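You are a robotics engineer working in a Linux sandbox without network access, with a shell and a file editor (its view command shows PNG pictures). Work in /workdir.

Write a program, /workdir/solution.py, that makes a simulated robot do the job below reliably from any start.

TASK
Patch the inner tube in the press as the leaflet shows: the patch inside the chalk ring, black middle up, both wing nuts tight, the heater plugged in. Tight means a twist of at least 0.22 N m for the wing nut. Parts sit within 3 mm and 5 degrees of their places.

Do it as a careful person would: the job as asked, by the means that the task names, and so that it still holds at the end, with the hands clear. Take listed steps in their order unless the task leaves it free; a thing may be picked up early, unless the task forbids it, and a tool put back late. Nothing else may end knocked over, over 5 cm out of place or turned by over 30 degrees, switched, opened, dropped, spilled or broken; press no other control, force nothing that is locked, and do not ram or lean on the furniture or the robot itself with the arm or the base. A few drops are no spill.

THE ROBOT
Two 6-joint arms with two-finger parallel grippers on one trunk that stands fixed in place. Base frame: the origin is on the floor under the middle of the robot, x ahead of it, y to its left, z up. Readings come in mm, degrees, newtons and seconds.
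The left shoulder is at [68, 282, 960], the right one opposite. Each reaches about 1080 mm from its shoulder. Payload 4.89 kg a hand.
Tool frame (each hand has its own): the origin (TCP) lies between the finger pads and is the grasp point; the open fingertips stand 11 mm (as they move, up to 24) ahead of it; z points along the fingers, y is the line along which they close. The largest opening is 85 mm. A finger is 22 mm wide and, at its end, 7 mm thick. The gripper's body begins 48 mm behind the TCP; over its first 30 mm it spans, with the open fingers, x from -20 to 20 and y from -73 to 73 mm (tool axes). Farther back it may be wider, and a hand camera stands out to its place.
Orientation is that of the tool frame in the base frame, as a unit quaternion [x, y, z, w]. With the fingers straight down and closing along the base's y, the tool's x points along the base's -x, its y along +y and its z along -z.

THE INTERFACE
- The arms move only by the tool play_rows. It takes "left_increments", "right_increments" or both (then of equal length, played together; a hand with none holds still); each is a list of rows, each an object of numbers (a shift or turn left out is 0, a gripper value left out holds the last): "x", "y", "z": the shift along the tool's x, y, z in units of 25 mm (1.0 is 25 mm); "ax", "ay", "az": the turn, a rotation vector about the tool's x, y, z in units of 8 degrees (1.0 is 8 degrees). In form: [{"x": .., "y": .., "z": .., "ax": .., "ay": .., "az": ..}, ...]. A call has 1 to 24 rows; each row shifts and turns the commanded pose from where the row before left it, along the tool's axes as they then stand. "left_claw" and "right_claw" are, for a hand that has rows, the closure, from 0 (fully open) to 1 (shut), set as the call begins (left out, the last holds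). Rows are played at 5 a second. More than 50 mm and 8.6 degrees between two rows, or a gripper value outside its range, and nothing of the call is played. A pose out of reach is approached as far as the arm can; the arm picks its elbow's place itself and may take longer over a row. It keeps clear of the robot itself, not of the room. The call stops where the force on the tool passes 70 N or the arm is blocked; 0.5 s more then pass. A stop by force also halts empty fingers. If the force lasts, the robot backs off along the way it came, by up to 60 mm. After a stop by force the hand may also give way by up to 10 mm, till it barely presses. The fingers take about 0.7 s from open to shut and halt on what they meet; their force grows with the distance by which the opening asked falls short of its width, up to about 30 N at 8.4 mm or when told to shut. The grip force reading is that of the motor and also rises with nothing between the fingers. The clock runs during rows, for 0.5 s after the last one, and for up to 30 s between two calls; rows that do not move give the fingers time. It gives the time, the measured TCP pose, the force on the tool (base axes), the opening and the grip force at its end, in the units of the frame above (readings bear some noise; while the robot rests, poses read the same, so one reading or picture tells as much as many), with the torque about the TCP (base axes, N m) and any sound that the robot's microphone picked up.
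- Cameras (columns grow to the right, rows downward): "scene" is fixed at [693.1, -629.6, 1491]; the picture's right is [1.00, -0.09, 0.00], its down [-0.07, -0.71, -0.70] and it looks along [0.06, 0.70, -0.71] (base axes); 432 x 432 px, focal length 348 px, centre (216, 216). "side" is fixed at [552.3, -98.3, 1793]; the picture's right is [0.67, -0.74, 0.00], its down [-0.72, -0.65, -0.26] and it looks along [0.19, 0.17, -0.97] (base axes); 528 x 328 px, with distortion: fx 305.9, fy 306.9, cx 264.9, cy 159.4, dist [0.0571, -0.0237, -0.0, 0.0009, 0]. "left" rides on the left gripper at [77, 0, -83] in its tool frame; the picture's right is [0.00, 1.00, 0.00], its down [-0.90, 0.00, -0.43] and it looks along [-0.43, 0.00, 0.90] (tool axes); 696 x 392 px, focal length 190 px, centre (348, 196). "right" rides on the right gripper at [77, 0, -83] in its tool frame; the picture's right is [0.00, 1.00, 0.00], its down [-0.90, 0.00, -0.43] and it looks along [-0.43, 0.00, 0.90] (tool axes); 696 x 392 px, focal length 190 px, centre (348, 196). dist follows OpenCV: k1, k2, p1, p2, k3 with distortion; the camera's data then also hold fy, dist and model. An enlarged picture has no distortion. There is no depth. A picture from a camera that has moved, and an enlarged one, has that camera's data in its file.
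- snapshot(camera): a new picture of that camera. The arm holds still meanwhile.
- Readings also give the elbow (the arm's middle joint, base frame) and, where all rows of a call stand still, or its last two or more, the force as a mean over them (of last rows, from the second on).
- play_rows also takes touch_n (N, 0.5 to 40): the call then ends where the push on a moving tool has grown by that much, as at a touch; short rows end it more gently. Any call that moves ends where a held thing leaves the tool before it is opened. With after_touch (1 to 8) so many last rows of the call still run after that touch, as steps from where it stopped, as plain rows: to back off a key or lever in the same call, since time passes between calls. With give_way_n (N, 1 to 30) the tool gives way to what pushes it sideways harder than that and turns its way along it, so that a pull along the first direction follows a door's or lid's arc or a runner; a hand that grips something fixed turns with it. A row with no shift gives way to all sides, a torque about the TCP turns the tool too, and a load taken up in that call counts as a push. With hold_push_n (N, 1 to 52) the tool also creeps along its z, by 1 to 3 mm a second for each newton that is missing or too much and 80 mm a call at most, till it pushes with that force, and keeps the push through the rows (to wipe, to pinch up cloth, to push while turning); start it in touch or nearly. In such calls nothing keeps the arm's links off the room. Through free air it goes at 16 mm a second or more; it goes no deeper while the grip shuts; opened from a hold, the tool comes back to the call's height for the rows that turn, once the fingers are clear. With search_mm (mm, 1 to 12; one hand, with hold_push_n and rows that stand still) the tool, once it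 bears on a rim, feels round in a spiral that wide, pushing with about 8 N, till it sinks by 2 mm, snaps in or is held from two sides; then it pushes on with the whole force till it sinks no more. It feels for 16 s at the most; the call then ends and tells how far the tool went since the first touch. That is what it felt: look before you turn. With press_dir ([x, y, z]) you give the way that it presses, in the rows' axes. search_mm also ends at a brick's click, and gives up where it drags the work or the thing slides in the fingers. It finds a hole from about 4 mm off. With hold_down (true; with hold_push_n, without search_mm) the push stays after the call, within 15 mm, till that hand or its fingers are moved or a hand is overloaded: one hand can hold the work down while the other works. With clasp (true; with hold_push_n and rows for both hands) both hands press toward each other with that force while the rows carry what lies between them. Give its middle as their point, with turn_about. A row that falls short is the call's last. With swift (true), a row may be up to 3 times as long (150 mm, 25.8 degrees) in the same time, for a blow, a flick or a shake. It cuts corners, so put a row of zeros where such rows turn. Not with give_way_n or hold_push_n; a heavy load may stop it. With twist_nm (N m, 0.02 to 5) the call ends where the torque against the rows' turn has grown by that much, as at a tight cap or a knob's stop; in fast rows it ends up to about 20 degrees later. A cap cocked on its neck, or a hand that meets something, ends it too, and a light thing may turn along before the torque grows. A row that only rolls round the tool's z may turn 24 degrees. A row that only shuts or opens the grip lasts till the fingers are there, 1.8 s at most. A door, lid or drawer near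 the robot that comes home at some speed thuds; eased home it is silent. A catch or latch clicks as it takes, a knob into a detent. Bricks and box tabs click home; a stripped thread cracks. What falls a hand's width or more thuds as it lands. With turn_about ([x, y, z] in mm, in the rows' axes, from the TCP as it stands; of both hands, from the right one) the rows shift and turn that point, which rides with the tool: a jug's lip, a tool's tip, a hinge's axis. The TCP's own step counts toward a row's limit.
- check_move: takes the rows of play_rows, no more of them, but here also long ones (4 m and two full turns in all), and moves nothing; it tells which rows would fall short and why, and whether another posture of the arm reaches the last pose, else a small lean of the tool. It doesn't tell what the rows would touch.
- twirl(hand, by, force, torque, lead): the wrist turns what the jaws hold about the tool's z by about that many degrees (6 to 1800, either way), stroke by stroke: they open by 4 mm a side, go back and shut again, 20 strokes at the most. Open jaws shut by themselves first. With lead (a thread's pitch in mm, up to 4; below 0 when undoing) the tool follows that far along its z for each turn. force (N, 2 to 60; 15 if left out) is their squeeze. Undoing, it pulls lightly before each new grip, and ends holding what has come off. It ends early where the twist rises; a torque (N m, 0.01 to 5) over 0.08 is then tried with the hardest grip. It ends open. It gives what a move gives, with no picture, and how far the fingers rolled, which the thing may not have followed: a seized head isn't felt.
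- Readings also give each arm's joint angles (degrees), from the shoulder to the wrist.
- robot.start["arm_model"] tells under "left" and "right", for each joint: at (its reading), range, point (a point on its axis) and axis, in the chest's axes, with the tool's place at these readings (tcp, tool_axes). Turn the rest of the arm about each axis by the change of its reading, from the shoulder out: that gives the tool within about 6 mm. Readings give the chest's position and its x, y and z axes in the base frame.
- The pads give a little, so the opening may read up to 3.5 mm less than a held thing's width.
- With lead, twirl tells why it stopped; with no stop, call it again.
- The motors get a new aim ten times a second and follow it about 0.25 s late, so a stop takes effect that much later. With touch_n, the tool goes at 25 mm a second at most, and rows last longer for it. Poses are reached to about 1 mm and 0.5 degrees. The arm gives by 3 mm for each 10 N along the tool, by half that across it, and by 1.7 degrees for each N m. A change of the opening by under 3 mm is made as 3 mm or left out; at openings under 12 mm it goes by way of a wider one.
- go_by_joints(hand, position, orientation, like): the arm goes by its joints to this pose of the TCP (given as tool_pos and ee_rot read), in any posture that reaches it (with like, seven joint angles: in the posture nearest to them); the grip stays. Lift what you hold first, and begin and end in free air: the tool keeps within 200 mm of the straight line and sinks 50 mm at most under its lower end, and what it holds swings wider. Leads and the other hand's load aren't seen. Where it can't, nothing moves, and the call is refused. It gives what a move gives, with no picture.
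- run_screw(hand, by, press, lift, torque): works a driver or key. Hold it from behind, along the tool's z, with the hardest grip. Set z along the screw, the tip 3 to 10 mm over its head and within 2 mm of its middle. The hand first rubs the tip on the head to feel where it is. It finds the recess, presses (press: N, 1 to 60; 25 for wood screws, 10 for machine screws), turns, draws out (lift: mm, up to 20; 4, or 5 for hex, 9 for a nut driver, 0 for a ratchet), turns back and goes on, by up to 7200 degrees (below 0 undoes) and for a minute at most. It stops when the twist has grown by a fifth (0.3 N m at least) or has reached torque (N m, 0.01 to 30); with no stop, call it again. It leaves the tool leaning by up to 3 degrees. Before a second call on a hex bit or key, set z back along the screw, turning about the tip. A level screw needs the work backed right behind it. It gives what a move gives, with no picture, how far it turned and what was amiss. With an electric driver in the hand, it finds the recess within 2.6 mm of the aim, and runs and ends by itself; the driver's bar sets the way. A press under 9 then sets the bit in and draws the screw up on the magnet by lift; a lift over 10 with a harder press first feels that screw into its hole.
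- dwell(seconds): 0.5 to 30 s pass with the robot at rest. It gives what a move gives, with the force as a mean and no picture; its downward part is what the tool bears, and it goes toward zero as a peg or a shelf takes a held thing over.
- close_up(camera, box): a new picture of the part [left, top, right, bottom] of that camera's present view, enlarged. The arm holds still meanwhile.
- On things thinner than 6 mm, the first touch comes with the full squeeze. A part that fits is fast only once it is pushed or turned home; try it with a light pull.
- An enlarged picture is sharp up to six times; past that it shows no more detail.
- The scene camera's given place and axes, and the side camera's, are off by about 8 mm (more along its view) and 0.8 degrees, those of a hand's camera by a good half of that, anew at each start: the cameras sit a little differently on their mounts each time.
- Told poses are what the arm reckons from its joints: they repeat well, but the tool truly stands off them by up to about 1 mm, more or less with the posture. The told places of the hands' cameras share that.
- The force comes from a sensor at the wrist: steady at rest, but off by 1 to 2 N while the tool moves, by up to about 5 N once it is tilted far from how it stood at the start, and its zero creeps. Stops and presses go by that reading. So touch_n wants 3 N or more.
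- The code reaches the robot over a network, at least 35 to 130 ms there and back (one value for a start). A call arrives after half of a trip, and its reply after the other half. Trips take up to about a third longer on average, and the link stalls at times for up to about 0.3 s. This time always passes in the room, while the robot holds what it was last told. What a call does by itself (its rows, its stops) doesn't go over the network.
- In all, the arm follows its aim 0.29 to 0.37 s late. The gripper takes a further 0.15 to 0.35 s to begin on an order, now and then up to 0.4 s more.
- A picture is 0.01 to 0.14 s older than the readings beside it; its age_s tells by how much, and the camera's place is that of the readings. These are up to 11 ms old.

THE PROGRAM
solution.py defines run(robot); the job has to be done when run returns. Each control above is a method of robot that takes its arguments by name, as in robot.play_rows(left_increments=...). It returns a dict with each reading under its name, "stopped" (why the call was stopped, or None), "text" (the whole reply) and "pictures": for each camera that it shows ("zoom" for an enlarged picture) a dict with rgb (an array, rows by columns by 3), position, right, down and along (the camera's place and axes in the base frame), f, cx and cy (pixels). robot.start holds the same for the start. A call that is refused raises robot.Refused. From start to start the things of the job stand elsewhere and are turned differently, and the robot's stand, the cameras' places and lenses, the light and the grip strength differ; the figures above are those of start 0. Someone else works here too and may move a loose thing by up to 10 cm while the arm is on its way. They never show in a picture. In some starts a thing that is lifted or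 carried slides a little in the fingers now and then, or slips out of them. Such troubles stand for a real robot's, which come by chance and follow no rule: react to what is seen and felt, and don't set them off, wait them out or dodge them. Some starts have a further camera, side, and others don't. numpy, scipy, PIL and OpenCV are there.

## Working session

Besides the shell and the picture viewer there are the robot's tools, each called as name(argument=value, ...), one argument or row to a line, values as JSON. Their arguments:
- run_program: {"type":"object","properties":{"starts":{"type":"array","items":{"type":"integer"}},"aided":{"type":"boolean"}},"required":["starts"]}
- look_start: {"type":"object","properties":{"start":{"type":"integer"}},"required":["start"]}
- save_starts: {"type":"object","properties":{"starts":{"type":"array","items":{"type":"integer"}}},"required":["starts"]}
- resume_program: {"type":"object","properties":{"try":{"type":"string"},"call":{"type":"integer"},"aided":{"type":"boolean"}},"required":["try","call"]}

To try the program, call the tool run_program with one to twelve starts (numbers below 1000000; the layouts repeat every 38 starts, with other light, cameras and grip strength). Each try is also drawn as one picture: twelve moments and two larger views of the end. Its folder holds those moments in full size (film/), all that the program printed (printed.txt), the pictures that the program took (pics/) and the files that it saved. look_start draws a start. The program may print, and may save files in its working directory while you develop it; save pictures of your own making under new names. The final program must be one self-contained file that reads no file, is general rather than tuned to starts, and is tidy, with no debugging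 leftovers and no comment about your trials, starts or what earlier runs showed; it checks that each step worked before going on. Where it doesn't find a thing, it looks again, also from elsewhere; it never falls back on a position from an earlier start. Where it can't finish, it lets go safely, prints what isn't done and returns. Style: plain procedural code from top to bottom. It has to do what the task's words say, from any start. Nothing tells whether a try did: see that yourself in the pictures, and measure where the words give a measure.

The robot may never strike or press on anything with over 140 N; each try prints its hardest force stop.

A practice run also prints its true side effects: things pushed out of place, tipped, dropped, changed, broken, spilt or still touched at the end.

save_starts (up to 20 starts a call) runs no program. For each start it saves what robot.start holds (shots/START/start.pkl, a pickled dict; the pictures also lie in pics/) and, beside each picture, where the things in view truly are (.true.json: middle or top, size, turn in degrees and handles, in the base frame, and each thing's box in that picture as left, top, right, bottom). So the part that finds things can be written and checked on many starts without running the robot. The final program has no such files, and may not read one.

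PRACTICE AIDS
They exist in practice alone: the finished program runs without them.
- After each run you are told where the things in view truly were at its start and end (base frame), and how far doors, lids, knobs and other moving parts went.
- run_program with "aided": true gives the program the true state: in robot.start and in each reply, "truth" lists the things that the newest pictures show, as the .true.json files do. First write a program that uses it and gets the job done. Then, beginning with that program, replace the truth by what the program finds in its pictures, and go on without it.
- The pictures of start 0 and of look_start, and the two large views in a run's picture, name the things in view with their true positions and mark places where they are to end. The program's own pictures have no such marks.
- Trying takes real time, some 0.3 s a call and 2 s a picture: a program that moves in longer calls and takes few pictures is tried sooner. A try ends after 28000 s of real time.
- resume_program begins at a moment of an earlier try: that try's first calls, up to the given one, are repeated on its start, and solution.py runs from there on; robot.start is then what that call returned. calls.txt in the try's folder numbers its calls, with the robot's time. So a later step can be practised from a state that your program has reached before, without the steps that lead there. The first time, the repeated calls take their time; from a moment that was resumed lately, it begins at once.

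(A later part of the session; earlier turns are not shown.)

```bash
cd /workdir && cat p2_press.py p3_parts.py
```

```text
# ---------------------------------------------------------------- the press

RING_RADIUS = 23.3
RING_HEIGHT = 40.0
STUD_SPAN = 54.0
STUD_TOP = 58.7
SURVEY_OFFSETS = ((0.0, 0.0), (-120.0, 90.0), (60.0, -110.0), (-60.0, 0.0))
BOLTS = np.array([[x, y, -25.2] for x in (-61.0, 61.0) for y in (-76.0, 76.0)])


def bright_lines(image):
    grey = cv2.GaussianBlur(image.mean(2), (0, 0), 0.7)
    return cv2.morphologyEx(grey, cv2.MORPH_TOPHAT, cv2.getStructuringElement(cv2.MORPH_ELLIPSE, (7, 7)))


def find_ring(view, near, half):
    """Middle and apparent radius of the chalk ring on the level plane through near, or None."""
    image, points = top_view(view, near, np.add(half, 32), 1.0)
    lines = np.sqrt(bright_lines(image))
    distance = np.hypot(*np.mgrid[-32:33, -32:33])
    best = (0.0, None, None)
    for radius in RING_RADIUS + np.arange(-2, 2.1):
        pattern = np.exp(-(distance - radius) ** 2 / 2.5).astype(np.float32)
        match = cv2.matchTemplate(lines, pattern, cv2.TM_CCOEFF_NORMED)
        i, j = np.unravel_index(match.argmax(), match.shape)
        if match[i, j] > best[0]:
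            best = (match[i, j], points[i + 32, j + 32], radius)
    score, middle, radius = best
    if score < 0.45:
        return None
    grey, spokes, steps = view["rgb"].mean(2), ring_points(1.0, 90), np.arange(-3, 3.01, 0.2)
    for _ in range(3):
        profile = sample(grey, project(view, middle + spokes[:, None] * (radius + steps)[:, None]))
        ground = np.maximum(profile[:, :2].mean(1), profile[:, -2:].mean(1))[:, None]
        weight = np.maximum(profile - (ground + profile.max(1, keepdims=True)) / 2, 0)
        clear = weight.sum(1) > 0.4 * np.median(weight.sum(1))
        offsets = (weight @ steps)[clear] / weight.sum(1)[clear]
        terms = np.c_[spokes[clear, :2], np.ones(clear.sum())]
        change = least_squares(lambda c: terms @ c - offsets, np.zeros(3), loss="cauchy", f_scale=0.15).x
        middle, radius = middle + vec(*change[:2], 0), radius + change[2]
    return middle, radius


def find_bolt(view, near):
    """Middle of a bright bolt head on the press's base, or None."""
    image, points = top_view(view, near, 11, 0.25)
    grey = cv2.GaussianBlur(image.min(2), (0, 0), 1.5)
    ground, peak = np.median(grey), np.percentile(grey[16:-16, 16:-16], 94)
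    count, labels, stats, middles = cv2.connectedComponentsWithStats((grey > (ground + peak) / 2).astype(np.uint8))
    for k in range(1, count):
        left, top, wide, tall, area = stats[k]
        inside = min(left, top) > 0 and max(left + wide, top + tall) < len(grey)
        if inside and peak > ground + 0.13 and 400 < area < 1700 and area > 0.6 * max(wide, tall) ** 2:
            return points[labels == k].mean(0)
    return None


def press_marks(view, near):
    """The ring's middle and the bolt heads in a picture, as (point on the press, pixel) pairs."""
    ring = find_ring(view, near, 35)
    if ring is None:
        return []
    marks = [(np.zeros(3), project(view, ring[0]))]
    middle = view["place"] + (ring[0] - view["place"]) * RING_RADIUS / ring[1]
    for bolt in BOLTS:
        found = find_bolt(view, middle + bolt)
        if found is not None:
            marks.append((bolt, project(view, found)))
    return marks


def calibrate(hand):
    """Look at the press from five wrist poses; solve for the camera's seat and the press's place."""
    near = state["ring"]
    away = (near - shoulder(hand)) * [1, 1, 0]
    ahead, across = unit(away), np.cross(UP, unit(away))
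    facing = bearing(ahead) + SIDE[hand] * 9.0
    seen = []

    def misfit(x):
        errors = [project(remounted(view, x[:6]), x[6:9] + points @ turn(UP * x[9]).T) - pixels
                  for view, points, pixels in seen]
        return np.r_[np.concatenate(errors).ravel(), x[:3] / 50, x[3:6] / 5]

    for height in (160.0, 135.0, 190.0):
        spot = near - ahead * max(np.linalg.norm(away) - 840.0, 0.0) + UP * height
        for aside, roll, lean in ((0, 0, 0), (0, 80, 0), (-50, 0, 25), (50, 0, -25), (0, -80, 0)):
            travel(hand, *drawn_in(hand, spot + aside * across, attitude(facing + roll, lean * across[:2])),
                   opening=85.0, rest=3)
            view = look(hand, near + BOLTS * 1.35)
            marks = press_marks(view, near)
            if marks:
                seen.append((view, np.array([m[0] for m in marks]), np.array([m[1] for m in marks])))
        if len(seen) >= 4 and sum(len(points) for _, points, _ in seen) >= 12:
            solution = least_squares(misfit, np.r_[state["mount"][hand], near, 0.0], loss="cauchy", f_scale=0.5)
            note("calibrate", hand, [len(s[1]) for s in seen], solution.x, np.percentile(np.abs(solution.fun), [50, 80, 100]))
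            if np.percentile(np.abs(solution.fun), 80) < 1.0:
                state["mount"][hand], state["ring"] = solution.x[:6], solution.x[6:9]
                state["press"][hand] = solution.x[6:9], solution.x[9]
                return
    raise Trouble("the press could not be measured")


def other(hand):
    return HANDS[1 - HANDS.index(hand)]


def on_press(hand, x=0.0, y=0.0, z=0.0):
    """A point given from the ring's middle, as this hand has measured the press."""
    ring, yaw = state["press"][hand]
    return ring + turn(UP * yaw) @ vec(x, y, z)


def table_height(hand):
    return on_press(hand)[2] - RING_HEIGHT


def survey(offset=(0.0, 0.0)):
    """One picture of each half of the table; the table's colour becomes the cameras' grey."""
    state.update(survey=[], emptied={})
    for hand in HANDS:
        if state["press"]:
            park(other(hand))
        middle = state["ring"] + vec(offset[0], offset[1] + 210.0 * SIDE[hand], -RING_HEIGHT)
        travel(hand, *drawn_in(hand, middle + vec(-110.0, 0.0, 420.0), attitude(0.0, (13.0, 0.0))), opening=85.0, rest=2)
        view = look(hand, middle + np.array([[x, y, 0.0] for x in (-260, 230) for y in (-330, 330)]))
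        patch = top_view(view, middle, (110, 150), 4.0)[0].reshape(-1, 3)
        grey = np.maximum(np.median(patch, 0), 1e-3)
        state["grey"][hand] = state["grey"][hand] * grey
        state["survey"].append(dict(view, rgb=view["rgb"] / grey))


def find_press():
    for offset in SURVEY_OFFSETS:
        survey(offset)
        for view in state["survey"]:
            image, points = top_view(view, state["ring"] + vec(*offset, -25.0), (280, 440), 4.0)
            green = cv2.GaussianBlur(paint("press", image), (0, 0), 12)
            base = points[np.unravel_index(green.argmax(), green.shape)]
            ring = find_ring(view, base + UP * 25.0, 100)
            note("press", green.max(), base, ring)
            if ring is not None:
                state["ring"] = ring[0]
                for hand in HANDS:
                    park(other(hand))
                    calibrate(hand)
                return
    raise Trouble("the press was not found")


# ---------------------------------------------------------------- the loose parts

def arc(x, radius, low, high, bevel=0.0, start=0.0, stop=360.0):
    """Outline rows (x, y, normal x, normal y, low, high, bevel) of a round wall; a radius below 0 is a hole."""
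    count = max(3, int(abs(radius) * np.radians(stop - start) / 1.5))
    gap = (stop - start) / count / 2
    spokes = ring_points(1.0, count, start + gap, stop + gap)[:, :2]
    return np.c_[[x, 0] + abs(radius) * spokes, np.sign(radius) * spokes, np.tile([low, high, bevel], (count, 1))]


def wall(a, b, low, high, bevel=0.0):
    """Outline rows of a straight wall that faces to the right of the way from a to b."""
    along = np.subtract(b, a)
    count = max(2, int(np.linalg.norm(along) / 1.5))
    points = a + along * ((np.arange(count) + 0.5) / count)[:, None]
    return np.c_[points, np.tile([*unit(vec(along[1], -along[0])), low, high, bevel], (count, 1))]


def both_ends(*pieces):
    half = np.concatenate(pieces)
    return np.r_[half, half * [-1, -1, -1, -1, 1, 1, 1]]


def both_sides(*pieces):
    half = np.concatenate(pieces)
    return np.r_[half, half * [1, -1, 1, -1, 1, 1, 1]]


WING = [(0, 7.5), (9, 11), (10.5, 15.5), (7.5, 19.3), (3.5, 18.3), (-6, 8.5), (-10, 8.5)]
OUTLINES = {
    "patch": np.r_[arc(0, 20, 0, 3), arc(0, -14.5, 3.4, 3.4)],
    "plate": arc(0, 27, 8, 8),
    "held plate": arc(0, 27, 0, 8),
    "block": both_ends(wall((27, 27), (-27, 27), 4, 26, 2), wall((30, 10), (30, 24), 4, 26, 2),
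                       wall((30, -24), (30, -10), 4, 26, 2), arc(54, 11.5, 8, 18, 0, -130, 130),
                       arc(54, -4.7, 8, 18), wall((43, 8), (36, 8), 8, 18), wall((36, -8), (43, -8), 8, 18)),
    "bar": both_ends(wall((66, 19), (-66, 19), 0, 10), wall((68, -18), (68, 18), 0, 10),
                     arc(54, -5.2, 0, 10), arc(0, -13, 0, 10, 0, -90, 90)),
    "nut": both_ends(arc(0, 8.5, 0, 10, 0, 20, 160), arc(0, -4.25, 0, 10, 0, -90, 90),
                     wall((18, 1.5), (12, 1.5), 9, 19), wall((12, -1.5), (18, -1.5), 9, 19),
                     wall((19.5, -1.2), (19.5, 1.2), 12, 20, 3.5)),
    "fallen nut": both_sides(wall((0, 0), (0, 7), 2, 15), wall((-10, 8), (-10, 0), 2, 15),
                             *[wall(a, b, 7, 10) for a, b in zip(WING, WING[1:])]),
    "plug": both_ends(wall((11.5, 9), (-11.5, 9), 0, 18, 2.5), wall((14, -6.5), (14, 6.5), 0, 18, 2.5)),
}
SYMMETRY = {"patch": 1, "plate": 1, "fallen nut": 360}
FACE = {"patch": 3.0, "plate": 8.0, "block": 20.0, "bar": 10.0, "nut": 10.0, "fallen nut": 9.0, "plug": 14.0}


def ramp(values, low, high):
    return np.clip((values - low) / (high - low), 0, 1)


def paint(kind, image):
    """How much each pixel of a white-balanced picture has the colour of this kind of part."""
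    red, green, blue = np.moveaxis(image, -1, 0) / (cv2.dilate(image.max(-1), np.ones((3, 3))) + 0.1)
    light = np.log(np.maximum(image.min(-1), 0.05))
    yellow = ramp(green - blue, 0.04, 0.6) * ramp(red - green, 0.5, 0.35) * ramp(green - red, 0.1, 0.0)
    return {"patch": ramp(red - green, 0.2, 0.6) * ramp(green - blue, 0.0, 0.1),
            "plate": light * 1.5,
            "block": ramp(red - green, 0.05, 0.6) * ramp(green - blue, 0.2, 0.1),
            "bar": ramp(blue - red, 0.06, 0.6),
            "nut": np.maximum(yellow, ramp(light, 0.2, 0.6)),
            "plug": np.maximum(yellow, ramp(light, 0.4, 0.7) * ramp(green - blue, 0.02, 0.1)),
            "press": ramp(green - np.maximum(red, blue), 0.03, 0.12)}[kind.split()[-1]].astype(np.float32)


def candidates(kind, view, middle, half, grain, most=4):
    """Places on the level plane through middle that match the part's outline, best first: (score, place, yaw)."""
    outline = OUTLINES[kind]
    radius = int(np.abs(outline[:, :2]).max() * 1.1 / grain) + 2
    image, points = top_view(view, middle + UP * FACE[kind], half, grain)
    smooth = cv2.GaussianBlur(paint(kind, image), (0, 0), 1.0)
    slopes = np.array(np.gradient(smooth)) * cv2.erode((image.max(2) > 0).astype(np.uint8), np.ones((7, 7)))
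    slopes /= np.hypot(*slopes) + 0.03
    best, best_yaw = np.zeros(smooth.shape, np.float32), np.zeros(smooth.shape)
    for yaw in range(0, SYMMETRY.get(kind, 180), 3 if radius * grain > 50 else 10):
        spin = turn(UP * yaw)[:2, :2]
        cells = tuple(np.round(outline[:, :2] @ spin.T / grain).astype(int).T + radius)
        score = 0
        for slope, normal in zip(slopes, spin @ outline[:, 2:4].T):
            kernel = np.zeros((2 * radius + 1,) * 2, np.float32)
            np.add.at(kernel, cells, -normal / len(outline))
            score = score + cv2.filter2D(slope, -1, kernel, borderType=cv2.BORDER_CONSTANT)
        best_yaw[score > best] = yaw
        best = np.maximum(best, score)
    found = []
    for _ in range(most):
        peak = np.unravel_index(best.argmax(), best.shape)
        found.append((float(best[peak]), points[peak] - UP * FACE[kind], float(best_yaw[peak])))
        best[np.linalg.norm(points - points[peak], axis=-1) < max(12, 0.6 * radius * grain)] = 0
    return found


def silhouette(outline, eye):
    """Where the walls of an outline end as seen from eye, and the outward directions there."""
    normal, (low, high, bevel) = outline[:, 2:4], outline[:, 4:].T
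    out, rise = ((eye[:2] - outline[:, :2]) * normal).sum(1), eye[2] - (low + high) / 2
    outward = np.c_[normal * rise[:, None], -out] / np.hypot(out, rise)[:, None]
    corner = np.c_[outline[:, :2] - normal * bevel[:, None], np.where(out < 0, high - bevel, low + bevel)]
    return corner + outward * (bevel[:, None] - 0.25), outward


def fit(kind, view, place, axes, freedom, spans=(5.0, 2.5, 1.2), hidden=None):
    """Pull a part's outline onto the picture's edges; freedom is how far it may shift and turn along its own axes.

    Returns the share of the outline that lies on an edge, and the pose.
    """
    def posed(x):
        return place + axes @ (x * freedom)[:3], axes @ turn((x * freedom)[3:])

    def pixels(x, points):
        origin, frame = posed(x)
        return project(view, origin + points @ frame.T)

    image, x = cv2.GaussianBlur(paint(kind, view["rgb"]), (0, 0), 0.8), np.zeros(6)
    for span in spans:
        origin, frame = posed(x)
        points, outward = silhouette(OUTLINES[kind], (view["place"] - origin) @ frame)
        in_sight = np.ones(len(points), bool) if hidden is None else ~hidden(origin + points @ frame.T)
        steps = np.arange(-span - 0.6, span + 0.61, 0.15)
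        path = pixels(x, points[:, None] + outward[:, None] * steps[:, None])
        profile = sample(image, path, cv2.BORDER_REPLICATE)
        drop, steps = profile[:, :-8] - profile[:, 8:], steps[4:-4]
        peak = (drop * (1 - 0.5 * (steps / span) ** 2)).argmax(1)
        strength = drop[np.arange(len(peak)), peak]
        weight = np.maximum(drop - 0.6 * strength[:, None], 0) * (np.abs(steps - steps[peak, None]) < 1.0)
        seen = in_sight & (strength > 0.12) & ((path > 0) & (path < image.shape[::-1])).all((1, 2))
        if seen.sum() < 8:
            return 0.0, place, axes
        offset = weight[seen] @ steps / weight[seen].sum(1)
        points, outward = points[seen], outward[seen]
        target = pixels(x, points + outward * offset[:, None])
        across = pixels(x, points + outward) - pixels(x, points)
        across /= (across ** 2).sum(1, keepdims=True)

        def misses(x):
            return ((pixels(x, points) - target) * across).sum(1)

        for _ in range(6):
            miss = misses(x)
            slope = np.stack([(misses(x + 0.01 * e) - miss) / 0.01 for e in np.eye(6)])
            trust = 1 / (1 + (miss / (0.25 * span)) ** 2) ** 2 / (0.4 * span) ** 2
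            x = x - np.linalg.solve(slope * trust @ slope.T + np.eye(6), slope * trust @ miss + x)
    return float((np.abs(misses(x)) < 0.6).sum() / in_sight.sum()), *posed(x)
```

```bash
cd /workdir && cat p4_fetch.py
```

```text
# ---------------------------------------------------------------- finding and taking a part

# width between the fingers, opening asked to hold it, height of the fingertips over its underside
GRIPS = {"patch": (40.0, 37.0, 0.0), "plate": (54.0, 46.0, 1.5), "block": (54.0, 0.0, 6.0),
         "bar": (38.0, 0.0, 2.0), "nut": (17.0, 0.0, 3.0), "fallen nut": (38.0, 0.0, 1.5),
         "plug": (18.0, 0.0, 1.5)}
SEATS = {"patch": 0.0, "plate": 3.0, "block": 11.0, "bar": 37.0}
BAR_TOP = 47.0
SOCKET_TOP = 55.0
REST_HEIGHT = 20.0
TABLE = np.array([[-216.0, -398.0], [240.0, 470.0]])
PLUG_LEAN = 55.0
ON_TABLE = vec(10, 10, 0.01, 0.01, 0.01, 15)


def press_boxes():
    """What stands on the press by now, as boxes (middle x, half x, half y, top) from the ring's middle."""
    boxes = [(0, 36, 90, 3)] + [(end * STUD_SPAN, 5, 5, STUD_TOP) for end in (-1, 1)]
    if "block" in state["done"]:
        boxes += [(0, 30, 27, 37), (0, 68, 19, BAR_TOP), (0, 11, 11, SOCKET_TOP)]
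    return boxes + [(nut["end"] * STUD_SPAN, 20, 20, 76) for nut in state["nuts"]]


def blanked(view, points):
    rgb = view["rgb"].copy()
    cv2.fillConvexPoly(rgb, cv2.convexHull(np.clip(project(view, points), -9999, 9999).astype(np.int32)), (0, 0, 0))
    return dict(view, rgb=rgb)


def without_press(hand, view):
    for middle, half_x, half_y, top in press_boxes():
        view = blanked(view, np.array([on_press(hand, middle + x, y, z) for x in (-half_x, half_x)
                                       for y in (-half_y, half_y) for z in (-20, top)]))
    return view


def sightings(kind, hand, view, middle, half, grain, most):
    """The part in any of the ways it may lie within the table's bounds, as (score, shape, place, yaw)."""
    ways = {"patch": (("patch", REST_HEIGHT), ("patch", 0.0)), "nut": (("nut", 0.0), ("fallen nut", 0.0))}
    table, found = without_press(hand, view), []
    for shape, level in ways.get(kind, ((kind, 0.0),)):
        low, high = (np.clip(middle[:2] + s * half, *(state["ring"][:2] + TABLE)) for s in (-1, 1))
        found += [(score, shape, place, yaw) for score, place, yaw in candidates(
            shape, table, vec(*(low + high) / 2, table_height(hand) + level), np.maximum((high - low) / 2, 20), grain, most)]
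    return found


def likely_places(kind, wanted):
    """Where the survey pictures show something like the part; likely ones in reach of the wanted hand come first."""
    def rank(sighting):
        return -sighting[0] - 0.15 * (spare_reach(wanted, sighting[2] + UP * 70, FINGERS_DOWN) > 12)

    found, places = [], []
    for hand, view in zip(HANDS, state["survey"]):
        found += sightings(kind, hand, view, state["ring"], 500, 2.5 if kind in ("block", "bar") else 1.5, 4)
    for score, shape, place, _ in sorted(found, key=rank):
        if all(np.linalg.norm((place - old)[:2]) > 25 for old in places + state["emptied"].get(kind, [])):
            places.append(place)
            note("likely", shape, score, place)
    return places[:3]


def finger_reach(opening):
    """How far the fingertips stand ahead of the TCP."""
    return float(np.interp(opening, (0, 18, 40, 55, 85), (23.8, 24.1, 22.3, 20.0, 10.8)))


def grasp_pose(kind, place, yaw, pitch):
    """The tool's pose to take a part that lies at place, tipped by pitch about the line along which it closes."""
    span, _, height = GRIPS[kind]
    axes = attitude(yaw, pitch * heading(yaw)[:2])
    along = -7.0 if kind == "fallen nut" else pitch / 9.0
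    tips = place + UP * (height + 11.0 * abs(np.sin(np.radians(pitch)))) + heading(yaw) * along
    return tips - axes[:, 2] * finger_reach(span), axes


def pitch_needed(hand, kind):
    """How far this hand has to be tipped in order to bring the part onto the press."""
    if kind not in SEATS:
        return -PLUG_LEAN if kind == "plug" else 0.0
    over_studs = on_press(hand, z=STUD_TOP + 8)
    return next((p for p in range(30) if spare_reach(hand, *grasp_pose(kind, over_studs, 0.0, p)) > 3), 30)


def hand_for(kind, place, wanted):
    """The hand that reaches the part and then the press with the least tipping; wanted wins a tie."""
    def cost(hand):
        short = 12.0 - spare_reach(hand, vec(*place[:2], place[2] + 70), FINGERS_DOWN)
        return 5 * max(short, 0.0) + max(pitch_needed(hand, kind), 0.0) + 0.5 * (hand != wanted)

    return wanted if kind == "plug" else min(HANDS, key=cost)


def pin_yaw(view, place, yaw):
    """Of the plug's two ends, the one without the yellow cord."""
    yellow = paint("plug", view["rgb"]) * ramp(view["rgb"][..., 1] - view["rgb"][..., 2], 0.1, 0.3)
    amounts = [sample(yellow, project(view, place + UP * 6 + np.array(
        [ring_points(r, 12, end - 25, end + 25) for r in range(28, 48, 2)]))).mean() for end in (yaw, yaw + 180)]
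    return yaw + 180 * (amounts[0] > amounts[1])


def inspect(hand, kind, near):
    """Look closely around a place: (how sure, the shape that the part shows, its place, its yaw, the picture)."""
    park(other(hand))
    travel(hand, *drawn_in(hand, vec(*near[:2], table_height(hand) + 170), attitude(0.0)), opening=85.0, rest=2)
    view, found = look(hand, near + ring_points(135.0, 8)), []
    for score, shape, place, yaw in sightings(kind, hand, view, near, 160, 1.5 if kind in SEATS else 1.0, 2):
        for across in (0, 90) if kind == "plug" else (0,):
            quality, fitted, axes = fit(shape, view, place, turn(UP * (yaw + across)), ON_TABLE)
            found.append(((score + quality) / 2, shape, fitted, bearing(axes[:, 0])))
    note("inspect", hand, sorted(found, key=lambda f: -f[0])[:2])
    sure, shape, place, yaw = max(found, key=lambda f: f[0] - np.linalg.norm((f[2] - near)[:2]) / 1000)
    return sure, shape, place, pin_yaw(view, place, yaw) if kind == "plug" else yaw, view


def find(kind, wanted, near):
    """Where the part lies: (hand, shape, place, yaw, picture). Looks near first, then all over the table."""
    for offset, least in zip((None,) + SURVEY_OFFSETS, (0.55, 0.5, 0.45, 0.4, 0.33)):
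        if offset is not None:
            survey(offset)
        for guess in near + likely_places(kind, wanted):
            for _ in range(2):
                hand = hand_for(kind, guess, wanted)
                sure, shape, place, yaw, view = inspect(hand, kind, guess)
                state["emptied"].setdefault(kind, []).append(place if sure > least else guess)
                if sure < least:
                    break
                if hand == hand_for(kind, place, wanted) and np.linalg.norm((place - guess)[:2]) < 120:
                    return hand, shape, place, yaw, view
                guess = place
        near = []
    raise Trouble(f"the {kind} was not found")


def hand_points(opening):
    """Points on the fingers, the gripper's body and the camera, in the tool frame."""
    fingers = [(x, side * y, z) for x in (-11, 0, 11) for side in (-1, 1) for y, z in
               ((opening / 2, 22), (opening / 2 + 8, 22), (opening / 2 + 12, 0), (opening / 2 + 20, -20), (60, -35))]
    body = [(x, y, z) for x in (-20, 0, 20) for y in np.linspace(-73, 73, 13) for z in (-48, -70)]
    camera = [(x, y, -70) for x in range(30, 106, 12) for y in range(-30, 31, 12)]
    return np.array(fingers + body + camera, float)


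def press_clearance(hand, place, axes, opening):
    points = (place + hand_points(opening) @ axes.T - on_press(hand)) @ turn(UP * state["press"][hand][1])
    return min(np.linalg.norm(np.maximum(np.abs(points - (middle, 0, -100)) - (half_x, half_y, top + 100), 0), axis=1).min()
               for middle, half_x, half_y, top in press_boxes())


def clutter(view):
    """How much each pixel differs from the bare table: coloured or bright things stand in the fingers' way."""
    high, low = view["rgb"].max(2), view["rgb"].min(2)
    return np.maximum(ramp((high - low) / (high + 0.15), 0.12, 0.22), ramp(low, 1.5, 1.8)).astype(np.float32)


def best_grasp(hand, kind, place, yaw, view):
    """The tool's turn from the part's own yaw, and the opening, that leave the hand the most room."""
    outline, frame = OUTLINES[kind], turn(UP * yaw)
    busy = clutter(blanked(view, place + silhouette(outline, (view["place"] - place) @ frame)[0] @ frame.T))
    turns = {"patch": range(0, 360, 15), "plate": range(0, 360, 15), "plug": (180,), "fallen nut": (170, 180, 190),
             "nut": [end + t for end in (0, 180) for t in (0, -13, 13, -26, 26)]}.get(kind, (0, 180))
    span, pitch, options = GRIPS[kind][0], pitch_needed(hand, kind), []
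    for extra in turns:
        at, axes = grasp_pose(kind, place, yaw + extra, pitch)
        for room in (14.0, 7.0):
            prints = np.array([[place + heading(yaw + extra) * x + heading(yaw + extra + 90) * side * y + UP * 4
                                for x in np.linspace(-13, 13, 9) for side in (-1, 1)]
                               for y in np.linspace(span / 2 + 2, (span + room) / 2 + 10, 6)])
            blocked = sample(busy, project(view, prints)).mean() * (kind != "patch")
            roll = abs(wrist_roll(hand, at, axes))
            cost = (30 * blocked + max(10 - press_clearance(hand, at, axes, span + room), 0) + 1 / room * 5
                    + max(3 - spare_reach(hand, at + UP * 50, axes), 0) + roll / 300 + 50 * (roll > 170)
                    + abs(wrap(extra, 180)) / 40 * ("nut" in kind)
                    + sum(4 for old, old_yaw in state["missed"]
                          if np.linalg.norm(old - place) < 8 and abs(wrap(old_yaw - yaw - extra, 180)) < 10))
            options.append((cost, extra, span + room))
    note("grasp", kind, sorted(options)[:3])
    return min(options)[1:]


def holds(hand, kind):
    span, asked, _ = GRIPS[kind]
    return max(span - 4.5, asked + 0.3) < width(hand) < span + 2.5


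def take(hand, kind, place, yaw, extra, opening):
    """Look once more from close by, grip the part and lift it a little; returns its pose in the tool frame, or None."""
    pitch = pitch_needed(hand, kind)
    at, axes = grasp_pose(kind, place, yaw + extra, pitch)
    hover = max(table_height(hand) + 50.0 - place[2], 25.0)
    travel(hand, *drawn_in(hand, at + UP * hover, axes), opening=opening, rest=2)
    view = look(hand, place + ring_points(np.abs(OUTLINES[kind][:, :2]).max() + 18, 8))
    quality, fitted, frame = fit(kind, view, place, turn(UP * yaw), ON_TABLE)
    note("hover", kind, quality, fitted, fitted - place, wrap(bearing(frame[:, 0]) - yaw))
    if quality < 0.22 or np.linalg.norm(fitted - place) > 6:
        return None
    if kind not in ("patch", "plate"):
        yaw = bearing(frame[:, 0])
    at, axes = grasp_pose(kind, fitted, yaw + extra, pitch)
    settle(hand, *drawn_in(hand, at + UP * hover, axes))
    state["missed"].append((fitted, yaw + extra))
    if move(hand, at, axes, step=4.0, touch_n=4.0) and tool(hand)[0][2] > at[2] + 3:
        shift(hand, UP * 30)
        return None
    grip(hand, GRIPS[kind][1])
    note("gripped", kind, width(hand), reading(hand, "gripper_force"), tool(hand)[0] - at, reading(hand, "wrist_force"))
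    at, axes = tool(hand)
    if not holds(hand, kind):
        grip(hand, opening)
        shift(hand, UP * 30)
        return None
    state["missed"].pop()
    alike = extra - wrap(extra, SYMMETRY.get(kind, 180)) if kind in SEATS or kind == "nut" else 0
    state["taken from"] = fitted, turn(UP * (yaw + alike))
    return axes.T @ (fitted - at) * [1, 0, 1], axes.T @ state["taken from"][1]


def tool_for(held, place, frame):
    """The tool's pose that puts the held part at place with the axes frame."""
    axes = frame @ held[1].T
    return place - axes @ held[0], axes


def carry(hand, place, axes):
    """Bring the held part low over the table to the press, then up and over; False if it is lost on the way."""
    here, now = tool(hand)
    away = (here - state["ring"]) * [1, 1, 0]
    stops = [drawn_in(hand, here + UP * 55, now)]
    if np.linalg.norm(away) > 190:
        stops.append(drawn_in(hand, here + UP * 55 - away + unit(away) * 170, now))
    return not (follow(hand, stops, step=25.0) or travel(hand, place, axes, step=25.0))


def held_pose(hand, kind, held):
    """The part's pose in the tool frame as the hand's camera shows it; it may have slid or tipped."""
    at, axes = tool(hand)
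    place, frame = at + axes @ held[0], axes @ held[1]
    shape = "held plate" if kind == "plate" else kind
    view = look(hand, place + np.c_[OUTLINES[shape][:, :2] * 1.4, OUTLINES[shape][:, 5]] @ frame.T)
    pads, best = at + axes[:, 2] * (finger_reach(width(hand)) - 3), (0.3, place, frame)
    for pitch in (0, -12, 12, -25, 25):
        tipped = turn(axes[:, 1] * pitch)
        found = fit(shape, view, pads + tipped @ (place - pads), tipped @ frame,
                    vec(6, 1, 1.5, 1, 10, 10 if kind == "nut" else 1.5))
        best = found if found[0] > best[0] + 0.05 else best
    note("held", kind, best[0], width(hand), frame.T @ (best[1] - place), Rot.from_matrix(frame.T @ best[2]).as_rotvec(degrees=True))
    return axes.T @ (best[1] - at), axes.T @ best[2]


def free_spot(hand, wanted):
    """A bare place on the table before the press that both these hands reach, with room on this hand's side."""
    def cost(spot):
        room = spot + np.array([[(x, SIDE[hand] * y, 0) for x in range(-55, 56, 5)] for y in range(-50, 150, 5)])
        return (sum(sample(clutter(view), project(view, room)).mean() for view in state["survey"])
                + sum(max(30 - spare_reach(h, spot + UP * 70, FINGERS_DOWN), 0) for h in (hand, wanted))
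                + np.linalg.norm(spot - state["ring"]) / 20000)

    return min((on_press(hand, -155, y, -RING_HEIGHT) for y in range(-300, 301, 20)), key=cost)


def set_down(hand, place, axes):
    """Bring the tool over a pose on the table, lower it till it touches, and let go."""
    if not travel(hand, *drawn_in(hand, place + UP * 45, axes), step=25.0):
        move(hand, place - UP * 8, axes, step=4.0, touch_n=4.0)
    grip(hand, width(hand) + 16)
    shift(hand, UP * 45)


def stand_up(hand, held):
    """Swing a nut that was taken lying on its side most of the way upright, and let it settle on a free spot."""
    spot, toward = free_spot(hand, hand), -90.0 * SIDE[hand]
    axes = attitude(toward + 180, 62.0 * heading(toward)[:2])
    set_down(hand, spot + UP * 13 - axes @ held[0], axes)
    return spot


def fetch(kind, wanted, place_of, frame_of, near):
    """Find the part, take it and bring it to the pose that place_of and frame_of give for the hand."""
    for _ in range(10):
        hand, shape, place, yaw, view = find(kind, wanted, near)
        held = take(hand, shape, place, yaw, *best_grasp(hand, shape, place, yaw, view))
        if held is None:
            near = [place]
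        elif shape == "fallen nut":
            near = [stand_up(hand, held)]
        elif hand != wanted and kind == "nut" or pitch_needed(hand, kind) > 15:
            near = [free_spot(hand, other(hand))]
            set_down(hand, *tool_for(held, near[0], state["taken from"][1]))
        elif carry(hand, *tool_for(held, place_of(hand), frame_of(hand))) and holds(hand, kind):
            return hand, held
        else:
            near = [vec(*tool(hand)[0][:2], place[2])]
    raise Trouble(f"the {kind} could not be picked up")
```

```bash
cd /workdir && cat p5_job.py; cat dev.py
```

```text
# ---------------------------------------------------------------- the stack

NUDGES = [np.zeros(3)] + list(ring_points(1.3, 4)) + list(ring_points(2.4, 6, 30, 390))


def press_frame(hand, yaw=0.0):
    return turn(UP * (state["press"][hand][1] + yaw))


def lower(hand, kind, held, seat, frame, clear):
    """Lower the held part from clear above its seat, feeling round if it catches; else put it back on the table."""
    for nudge in NUDGES:
        held = held_pose(hand, kind, held)
        place, axes = tool_for(held, seat + nudge, frame)
        level = axes
        if spare_reach(hand, place + UP * clear, axes) < 1:
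            place, axes = tool_for(held, seat + nudge, leaning_out(hand, place + UP * clear, yaw_and_lean(axes)[0]) @ held[1])
        if not holds(hand, kind) or axes[:, 2] @ level[:, 2] < np.cos(np.radians(5)) or axes[2, 2] > -0.85:
            break
        settle(hand, place + UP * clear, axes)
        note_truth(kind, seat + nudge + UP * clear)
        move(hand, place - UP * 4, axes, step=2.5, touch_n=4.0)
        gap = tool(hand)[0][2] - place[2]
        corner = place[2] + axes[2, 2] * finger_reach(width(hand)) - 11 * abs(axes[2, 0])
        note("lowered", kind, tool(hand)[0] - place, seat[2] - corner, reading(hand, "wrist_force"))
        if holds(hand, kind) and gap < (1.6 if kind == "nut" else 2.5) + max(seat[2] - corner, 0):
            return True
        shift(hand, UP * (clear - gap), rest=1)
    if holds(hand, kind):
        set_down(hand, *tool_for(held, *state["taken from"]))
    return False


def stack(kind):
    """Put the patch, the plate, the block or the bar on its seat in the press, and set it right if it lies off."""
    on_studs = kind in ("block", "bar")
    clear = STUD_TOP + 5 - SEATS[kind] - 8 * (kind == "block") if on_studs else 16.0
    opening, near = GRIPS[kind][0] + 14, []
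    for _ in range(5):
        hand, held = fetch(kind, "right", lambda h: on_press(h, z=SEATS[kind] + clear), press_frame, near)
        seat, origin = on_press(hand, z=SEATS[kind]), state["taken from"]
        for attempt in range(5):
            if held is None or not lower(hand, kind, held, seat, press_frame(hand), clear):
                break
            grip(hand, opening)
            shift(hand, UP * 35, rest=2)
            view = look(hand, seat + ring_points(np.abs(OUTLINES[kind][:, :2]).max() + 20, 8))
            quality, place, _ = fit(kind, view, seat, press_frame(hand), ON_TABLE)
            note("placed", kind, quality, place - seat)
            note_truth(kind, seat)
            if quality > 0.45 and np.linalg.norm(place - seat) < (2.5 if on_studs else 1.3 + 0.25 * attempt):
                return
            held = take(hand, kind, place, state["press"][hand][1], 0, opening)
            state["taken from"] = origin
            shift(hand, UP * clear, rest=1)
        near = [vec(*tool(hand)[0][:2], table_height(hand))]
    raise Trouble(f"the {kind} does not sit in its place")


# ---------------------------------------------------------------- the wing nuts

THREAD_PITCH = 1.25
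NUT_START = STUD_TOP - 3.6
TIGHT = 0.33
AROUND_WINGS = 50.0


def roll(hand, degrees, opening, sink=0.0, rest=0, **options):
    """Set the fingers, then roll the wrist clockwise as seen from above."""
    count = int(max(1, np.ceil(abs(degrees) / 23)))
    rows = [row()] + [row((0, 0, sink / count), (0, 0, degrees / count))] * count + [row()] * rest
    return play(hand, rows, opening, **options)["stopped"]


def nut_pose(nut, yaw):
    hand = nut["hand"]
    hub = on_press(hand, nut["end"] * STUD_SPAN, 0.0, nut["height"] + 6.5)
    ahead = finger_reach(GRIPS["nut"][0]) + GRIPS["nut"][2] - 6.5
    axes = leaning_out(hand, hub + UP * ahead, yaw)
    return hub - axes[:, 2] * ahead, axes


def stroke_start(nut):
    """The tool's pose with the pads beside the wings and half a turn of the wrist in hand."""
    plane = arm_plane(nut["hand"], *nut_pose(nut, 0.0))[0]
    return nut_pose(nut, plane + np.clip(90 + wrap(nut["wings"] - plane - 90, 180), 10, 170))


def wind_back(nut):
    hand = nut["hand"]
    place, axes = stroke_start(nut)
    if np.linalg.norm(tool(hand)[0] - place) > 10:
        park(other(hand))
        travel(hand, *drawn_in(hand, place + UP * 25, axes), opening=AROUND_WINGS)
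        move(hand, place, axes, step=4.0, touch_n=5.0)
    else:
        roll(hand, wrist_roll(hand, *tool(hand)) - wrist_roll(hand, place, axes), AROUND_WINGS)
    if np.linalg.norm(tool(hand)[0] - place) > 0.7:
        settle(hand, place, axes)


def stroke(nut):
    """Half a turn of the nut by its hub; True if the twist rose on the way."""
    hand = nut["hand"]
    wind_back(nut)
    before = wrist_roll(hand, *tool(hand))
    stopped = roll(hand, 180.0, 0.0, THREAD_PITCH / 2, twist_nm=0.15)
    turned = before - wrist_roll(hand, *tool(hand))
    nut["wings"] = yaw_and_lean(tool(hand)[1])[0]
    nut["turned"] += turned
    nut["height"] = max(nut["height"] - THREAD_PITCH * turned / 360, BAR_TOP)
    note("stroke", nut["end"], nut["turned"], width(hand), reading(hand, "wrist_force"), reading(hand, "wrist_torque"))
    if not holds(hand, "nut"):
        raise Trouble("a wing nut came off its stud")
    return bool(stopped)


def leave(nut):
    hand = nut["hand"]
    grip(hand, AROUND_WINGS)
    move(hand, *drawn_in(hand, tool(hand)[0] + UP * 30, tool(hand)[1]))


def start_nut(end):
    """Put a wing nut on the near (-1) or far (1) stud and turn it till its thread holds against a light pull."""
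    stud = on_press("right", end * STUD_SPAN, 0.0, NUT_START)
    wanted = max(HANDS, key=lambda h: min(spare_reach(h, stud + UP * 27, FINGERS_DOWN), -3))

    def over_stud(hand):
        return on_press(hand, end * STUD_SPAN, 0.0, NUT_START + 8)

    near = []
    for _ in range(5):
        hand, held = fetch("nut", wanted, over_stud, press_frame, near)
        if lower(hand, "nut", held, over_stud(hand) - UP * 8, press_frame(hand), 8.0):
            break
        near = [vec(*tool(hand)[0][:2], table_height(hand))]
    else:
        raise Trouble("a wing nut does not go onto its stud")
    nut = dict(hand=hand, end=end, height=NUT_START, wings=state["press"][hand][1], turned=0.0)
    state["nuts"].append(nut)
    for _ in range(4):
        for _ in range(3):
            stroke(nut)
        if shift(hand, UP * 3, step=1.0, touch_n=4.0):
            return nut
        shift(hand, UP * -5, step=1.0, touch_n=4.0)
        nut.update(height=NUT_START, turned=0.0)
    raise Trouble("a wing nut does not take its thread")


def run_down(nut, gap=None):
    """Turn the nut down till it is gap above the bar or, without gap, till it bears on the bar."""
    for _ in range(20):
        if gap is not None and nut["height"] < BAR_TOP + gap + THREAD_PITCH / 2:
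            return
        if stroke(nut) and nut["height"] < BAR_TOP + 2.0:
            return
    raise Trouble("a wing nut does not come down on the bar")


def tighten(nut):
    """Turn the nut in small steps till the wrist measures the twist wanted."""
    hand = nut["hand"]
    for _ in range(6):
        wind_back(nut)
        play(hand, [row()] * 4, 0.0)
        slack, twist, turned = reading(hand, "wrist_torque")[2], 0.0, 0.0
        while twist < TIGHT and turned < 165:
            step = 2.0 if twist > 0.2 or turned < 6 else 4.0
            play(hand, [row(rotvec=(0, 0, step))] + [row()] * 2)
            twist, turned = reading(hand, "wrist_torque")[2] - slack, turned + step
            note_trace(round(twist * 100))
        note("tighten", nut["end"], turned, slack, width(hand), reading(hand, "wrist_force"), state.pop("trace"))
        nut["wings"] = yaw_and_lean(tool(hand)[1])[0] + 17.0
        if twist >= TIGHT and holds(hand, "nut"):
            return
    raise Trouble("a wing nut does not get tight")


def fasten():
    """Both nuts come down before either is tightened, so that the stack stays level."""
    first = start_nut(1)
    run_down(first, gap=0.6)
    leave(first)
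    second = start_nut(-1)
    for nut in (second, first):
        run_down(nut)
        leave(nut)
        note_truth("nut", on_press("right", nut["end"] * STUD_SPAN, 0, BAR_TOP))
    for nut in (second, first, second):
        tighten(nut)
        leave(nut)


# ---------------------------------------------------------------- the plug

PIN_TIP = vec(26.0, 0.0, 9.0)
PIN_DEPTH = 12.0
PIN_DOWN = np.array([[0.0, 0.0, -1.0], [0.0, -1.0, 0.0], [-1.0, 0.0, 0.0]]).T


def pin_tip(hand, held):
    place, axes = tool(hand)
    return place + axes @ (held[0] + held[1] @ PIN_TIP)


def watch_from_side(hand, point):
    """Put the hand's camera level with a point over the press, looking across the studs' line."""
    axes = attitude(0.0, (0.0, -35.0 * SIDE[hand]))
    eye = point + vec(-10.0, 190.0 * SIDE[hand], 20.0)
    travel(hand, *drawn_in(hand, eye - axes @ state["camera"][hand]["place"], axes), opening=0.0, rest=2)


def plug_from_side(hand, place, frame):
    """The plug's pose as the other hand's camera shows it beside the finger; it may have tipped a long way."""
    def behind_finger(points):
        local = (points + offset - at) @ axes
        return (np.abs(local[:, 0]) < 13.0) & (local[:, 2] < 26.5) & (width(hand) < 25)

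    (at, axes), offset = tool(hand), on_press(hand) - on_press(other(hand))
    middle = place + frame[:, 2] * 9 - offset
    view = look(other(hand), middle + np.array([[x, 0, z] for x in (-25, 25) for z in (-35, 25)]))
    quarter = turn((90.0 * SIDE[hand] * np.sign(frame[1, 1]), 0.0, 0.0))
    found = []
    for pitch in (0, -15, 15, -30, 30):
        side = frame @ turn((0, pitch, 0)) @ quarter
        found.append(fit("plug", view, middle - side[:, 2] * 9, side, vec(6, 6, 0.3, 0.3, 0.3, 12), hidden=behind_finger))
    quality, origin, side = max(found, key=lambda f: f[0])
    fitted = side @ quarter.T
    note("side", [f[0] for f in found], origin + side[:, 2] * 9 - middle, Rot.from_matrix(frame.T @ fitted).as_rotvec(degrees=True))
    return quality, origin + side[:, 2] * 9 + offset - fitted[:, 2] * 9, fitted


def aim_pin(hand, held, point):
    """Hold the pin upright 4 mm over a point; returns the plug's pose in the tool frame."""
    for _ in range(3):
        at, axes = tool(hand)
        quality, place, frame = plug_from_side(hand, at + axes @ held[0], axes @ held[1])
        if quality > 0.5:
            slid = axes.T @ (place - at) - held[0]
            held = held[0] + slid * [1, 0, 1], axes.T @ frame
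        at, axes = tool_for(held, point + UP * 4 - PIN_DOWN @ PIN_TIP, PIN_DOWN)
        swing = Rot.from_matrix(axes.T @ tool(hand)[1]).magnitude()
        settle(hand, at + UP * 6 * (swing > 0.06), axes)
        if swing < 0.06:
            break
    note_truth("plug", point + UP * 4)
    return held


def push_home(hand, held, rim, free):
    """Push the pin down, yielding sideways; True if it sinks all the way in."""
    for _ in range(40):
        force, depth = reading(hand, "wrist_force") - free, rim - pin_tip(hand, held)[2]
        note("push", depth, force, reading(hand, "wrist_torque"))
        if force[2] > (9 if depth < 2.0 else 30 if depth > PIN_DEPTH - 1.5 else 52):
            break
        shift(hand, vec(*np.clip(force[:2] / 8, -0.7, 0.7), -1.2), rest=2)
    shift(hand, UP * force[2] / 3.0, step=3.0, rest=2)
    note("relaxed", rim - pin_tip(hand, held)[2], reading(hand, "wrist_force") - free)
    return depth > 2.0


def insert(hand, held):
    """Find the socket's top and then its hole by touch, and push the plug in; True if it went in."""
    socket, rim = on_press(hand, z=SOCKET_TOP), None
    for aside in [(0, 7.5), (0, 0), (-2.5, 0), (2.5, 0), (0, -2), (0, 2), (-5, 0), (5, 0)]:
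        held = aim_pin(hand, held, socket + vec(*aside, 0))
        if not holds(hand, "plug"):
            return False
        play(hand, [row()] * 3)
        free = reading(hand, "wrist_force")
        shift(hand, UP * -9, step=1.0, rest=2, touch_n=3.0)
        note("touched", aside, pin_tip(hand, held) - socket)
        if rim is None:
            rim = float(np.clip(pin_tip(hand, held)[2], socket[2] - 2, socket[2] + 2))
        elif push_home(hand, held, rim, free):
            return True
        shift(hand, UP * 6, rest=1)
    return False


def plug_in():
    def over_socket(hand):
        return on_press(hand, z=SOCKET_TOP + 12) - PIN_DOWN @ PIN_TIP

    for _ in range(4):
        hand, held = fetch("plug", "right", over_socket, lambda h: PIN_DOWN, [])
        watch_from_side(other(hand), on_press(hand, z=SOCKET_TOP + 25))
        if insert(hand, held):
            grip(hand, 45.0)
            shift(hand, tool(hand)[1][:, 2] * -70)
            home = on_press(hand, z=SOCKET_TOP - PIN_DEPTH) - PIN_DOWN @ PIN_TIP
            quality, place, _ = plug_from_side(hand, home, PIN_DOWN)
            note_truth("plug", on_press(hand, z=SOCKET_TOP - PIN_DEPTH))
            if quality > 0.4 and np.linalg.norm(place - home) < 3:
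                return
        elif holds(hand, "plug"):
            set_down(hand, *tool_for(held, *state["taken from"]))
        survey()
    raise Trouble("the plug does not go home")


# ---------------------------------------------------------------- the job

def let_go():
    """Set down whatever a hand still holds, and take both hands away."""
    for hand in HANDS:
        if reading(hand, "gripper_force") > 2 and width(hand) > 3:
            shift(hand, UP * (table_height(hand) - tool(hand)[0][2]), step=8.0, touch_n=4.0)
            grip(hand, width(hand) + 16)
        park(hand)


def run(robot):
    begin(robot)
    steps = ("patch", "plate", "block", "bar", "wing nuts", "plug")
    try:
        find_press()
        for step in steps:
            note("STEP", step)
            if step in SEATS:
                stack(step)
            elif step == "plug":
                plug_in()
            else:
                fasten()
            state["done"].append(step)
    except (Trouble, robot.Refused) as trouble:
        print(f"Stopped because {trouble}. Not done:", ", ".join(steps[len(state["done"]):]))
    let_go()

import pickle, traceback, os
np.set_printoptions(precision=2,suppress=True,linewidth=200)
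NAMES={'patch':'rubber patch','plate':'mould plate','block':'heater block','bar':'clamp bar','nut':'wing nut','plug':'heater plug'}
HALF={'patch':1.5,'plate':4,'block':22,'bar':5,'nut':10,'plug':25}
def fmt(v):
    if isinstance(v,(float,np.floating)): return '%.2f'%v
    if isinstance(v,np.ndarray): return '['+' '.join(('%.2f' if abs(x)<3 else '%.1f')%x for x in v.ravel())+']'
    if isinstance(v,(list,tuple)): return '('+' '.join(fmt(x) for x in v)+')'
    return str(v)
def note(*a):
    with open('log.txt','a') as f: f.write('%.0f #%d '%(state['readings']['clock'],state.get('calls',0))+' '.join(fmt(x) for x in a)+'\n')
def note_truth(kind,ref):
    if 'truth' not in state['readings']: return
    for cam in (state.get('last_hand','right'),'scene'):
        T=[t for t in call('snapshot',camera=cam)['truth'] if NAMES[kind] in t['name']]
        if T: break
    if not T: return note('  truth',kind,'unseen')
    t=min(T,key=lambda t:np.linalg.norm(np.array(t['centre'])-ref))
    note('  truth',kind,np.array(t['centre'])-UP*HALF[kind]-ref,'yaw',t.get('yaw'),'tilt',t.get('tilt'))
def note_trace(v): state.setdefault("trace",[]).append(v)
_call=call
def call(name,**k):
    state['calls']=state.get('calls',0)+1
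    r=_call(name,**k)
    if name=='close_up': state['last_hand']=k['camera']
    if 'sound' in r['text'].lower() or 'heard' in r['text'].lower() or 'microphone' in r['text'].lower():
        note('  SOUND',[l for l in r['text'].split('\n') if any(w in l.lower() for w in('sound','heard','microphone'))][0][:150])
    return r
_look=look
def look(hand,points,most=6.0):
    v=_look(hand,points,most); v['n']=state['calls']
    with open('views.pkl','ab') as f: pickle.dump(dict({k:x for k,x in v.items() if k!='rgb'},grey=state['grey'][hand],hand=hand,tool=tool(hand),truth=state['readings'].get('truth')),f)
    return v
_fit=fit
def fit(kind,view,place,axes,freedom,*a,**k):
    r=_fit(kind,view,place,axes,freedom,*a,**k)
    with open('fits.pkl','ab') as f: pickle.dump(dict(kind=kind,n=view.get('n'),start=(place,axes),freedom=freedom,result=r),f)
    return r
def save_state(tag):
    with open('state_%s.pkl'%tag,'wb') as f: pickle.dump({k:v for k,v in state.items() if k not in('robot','readings','survey')},f)
_run=run
def run(robot):
    try: _run(robot)
    except Exception:
        note(traceback.format_exc()); print('CRASH',traceback.format_exc()[-300:])
    save_state('end')
```

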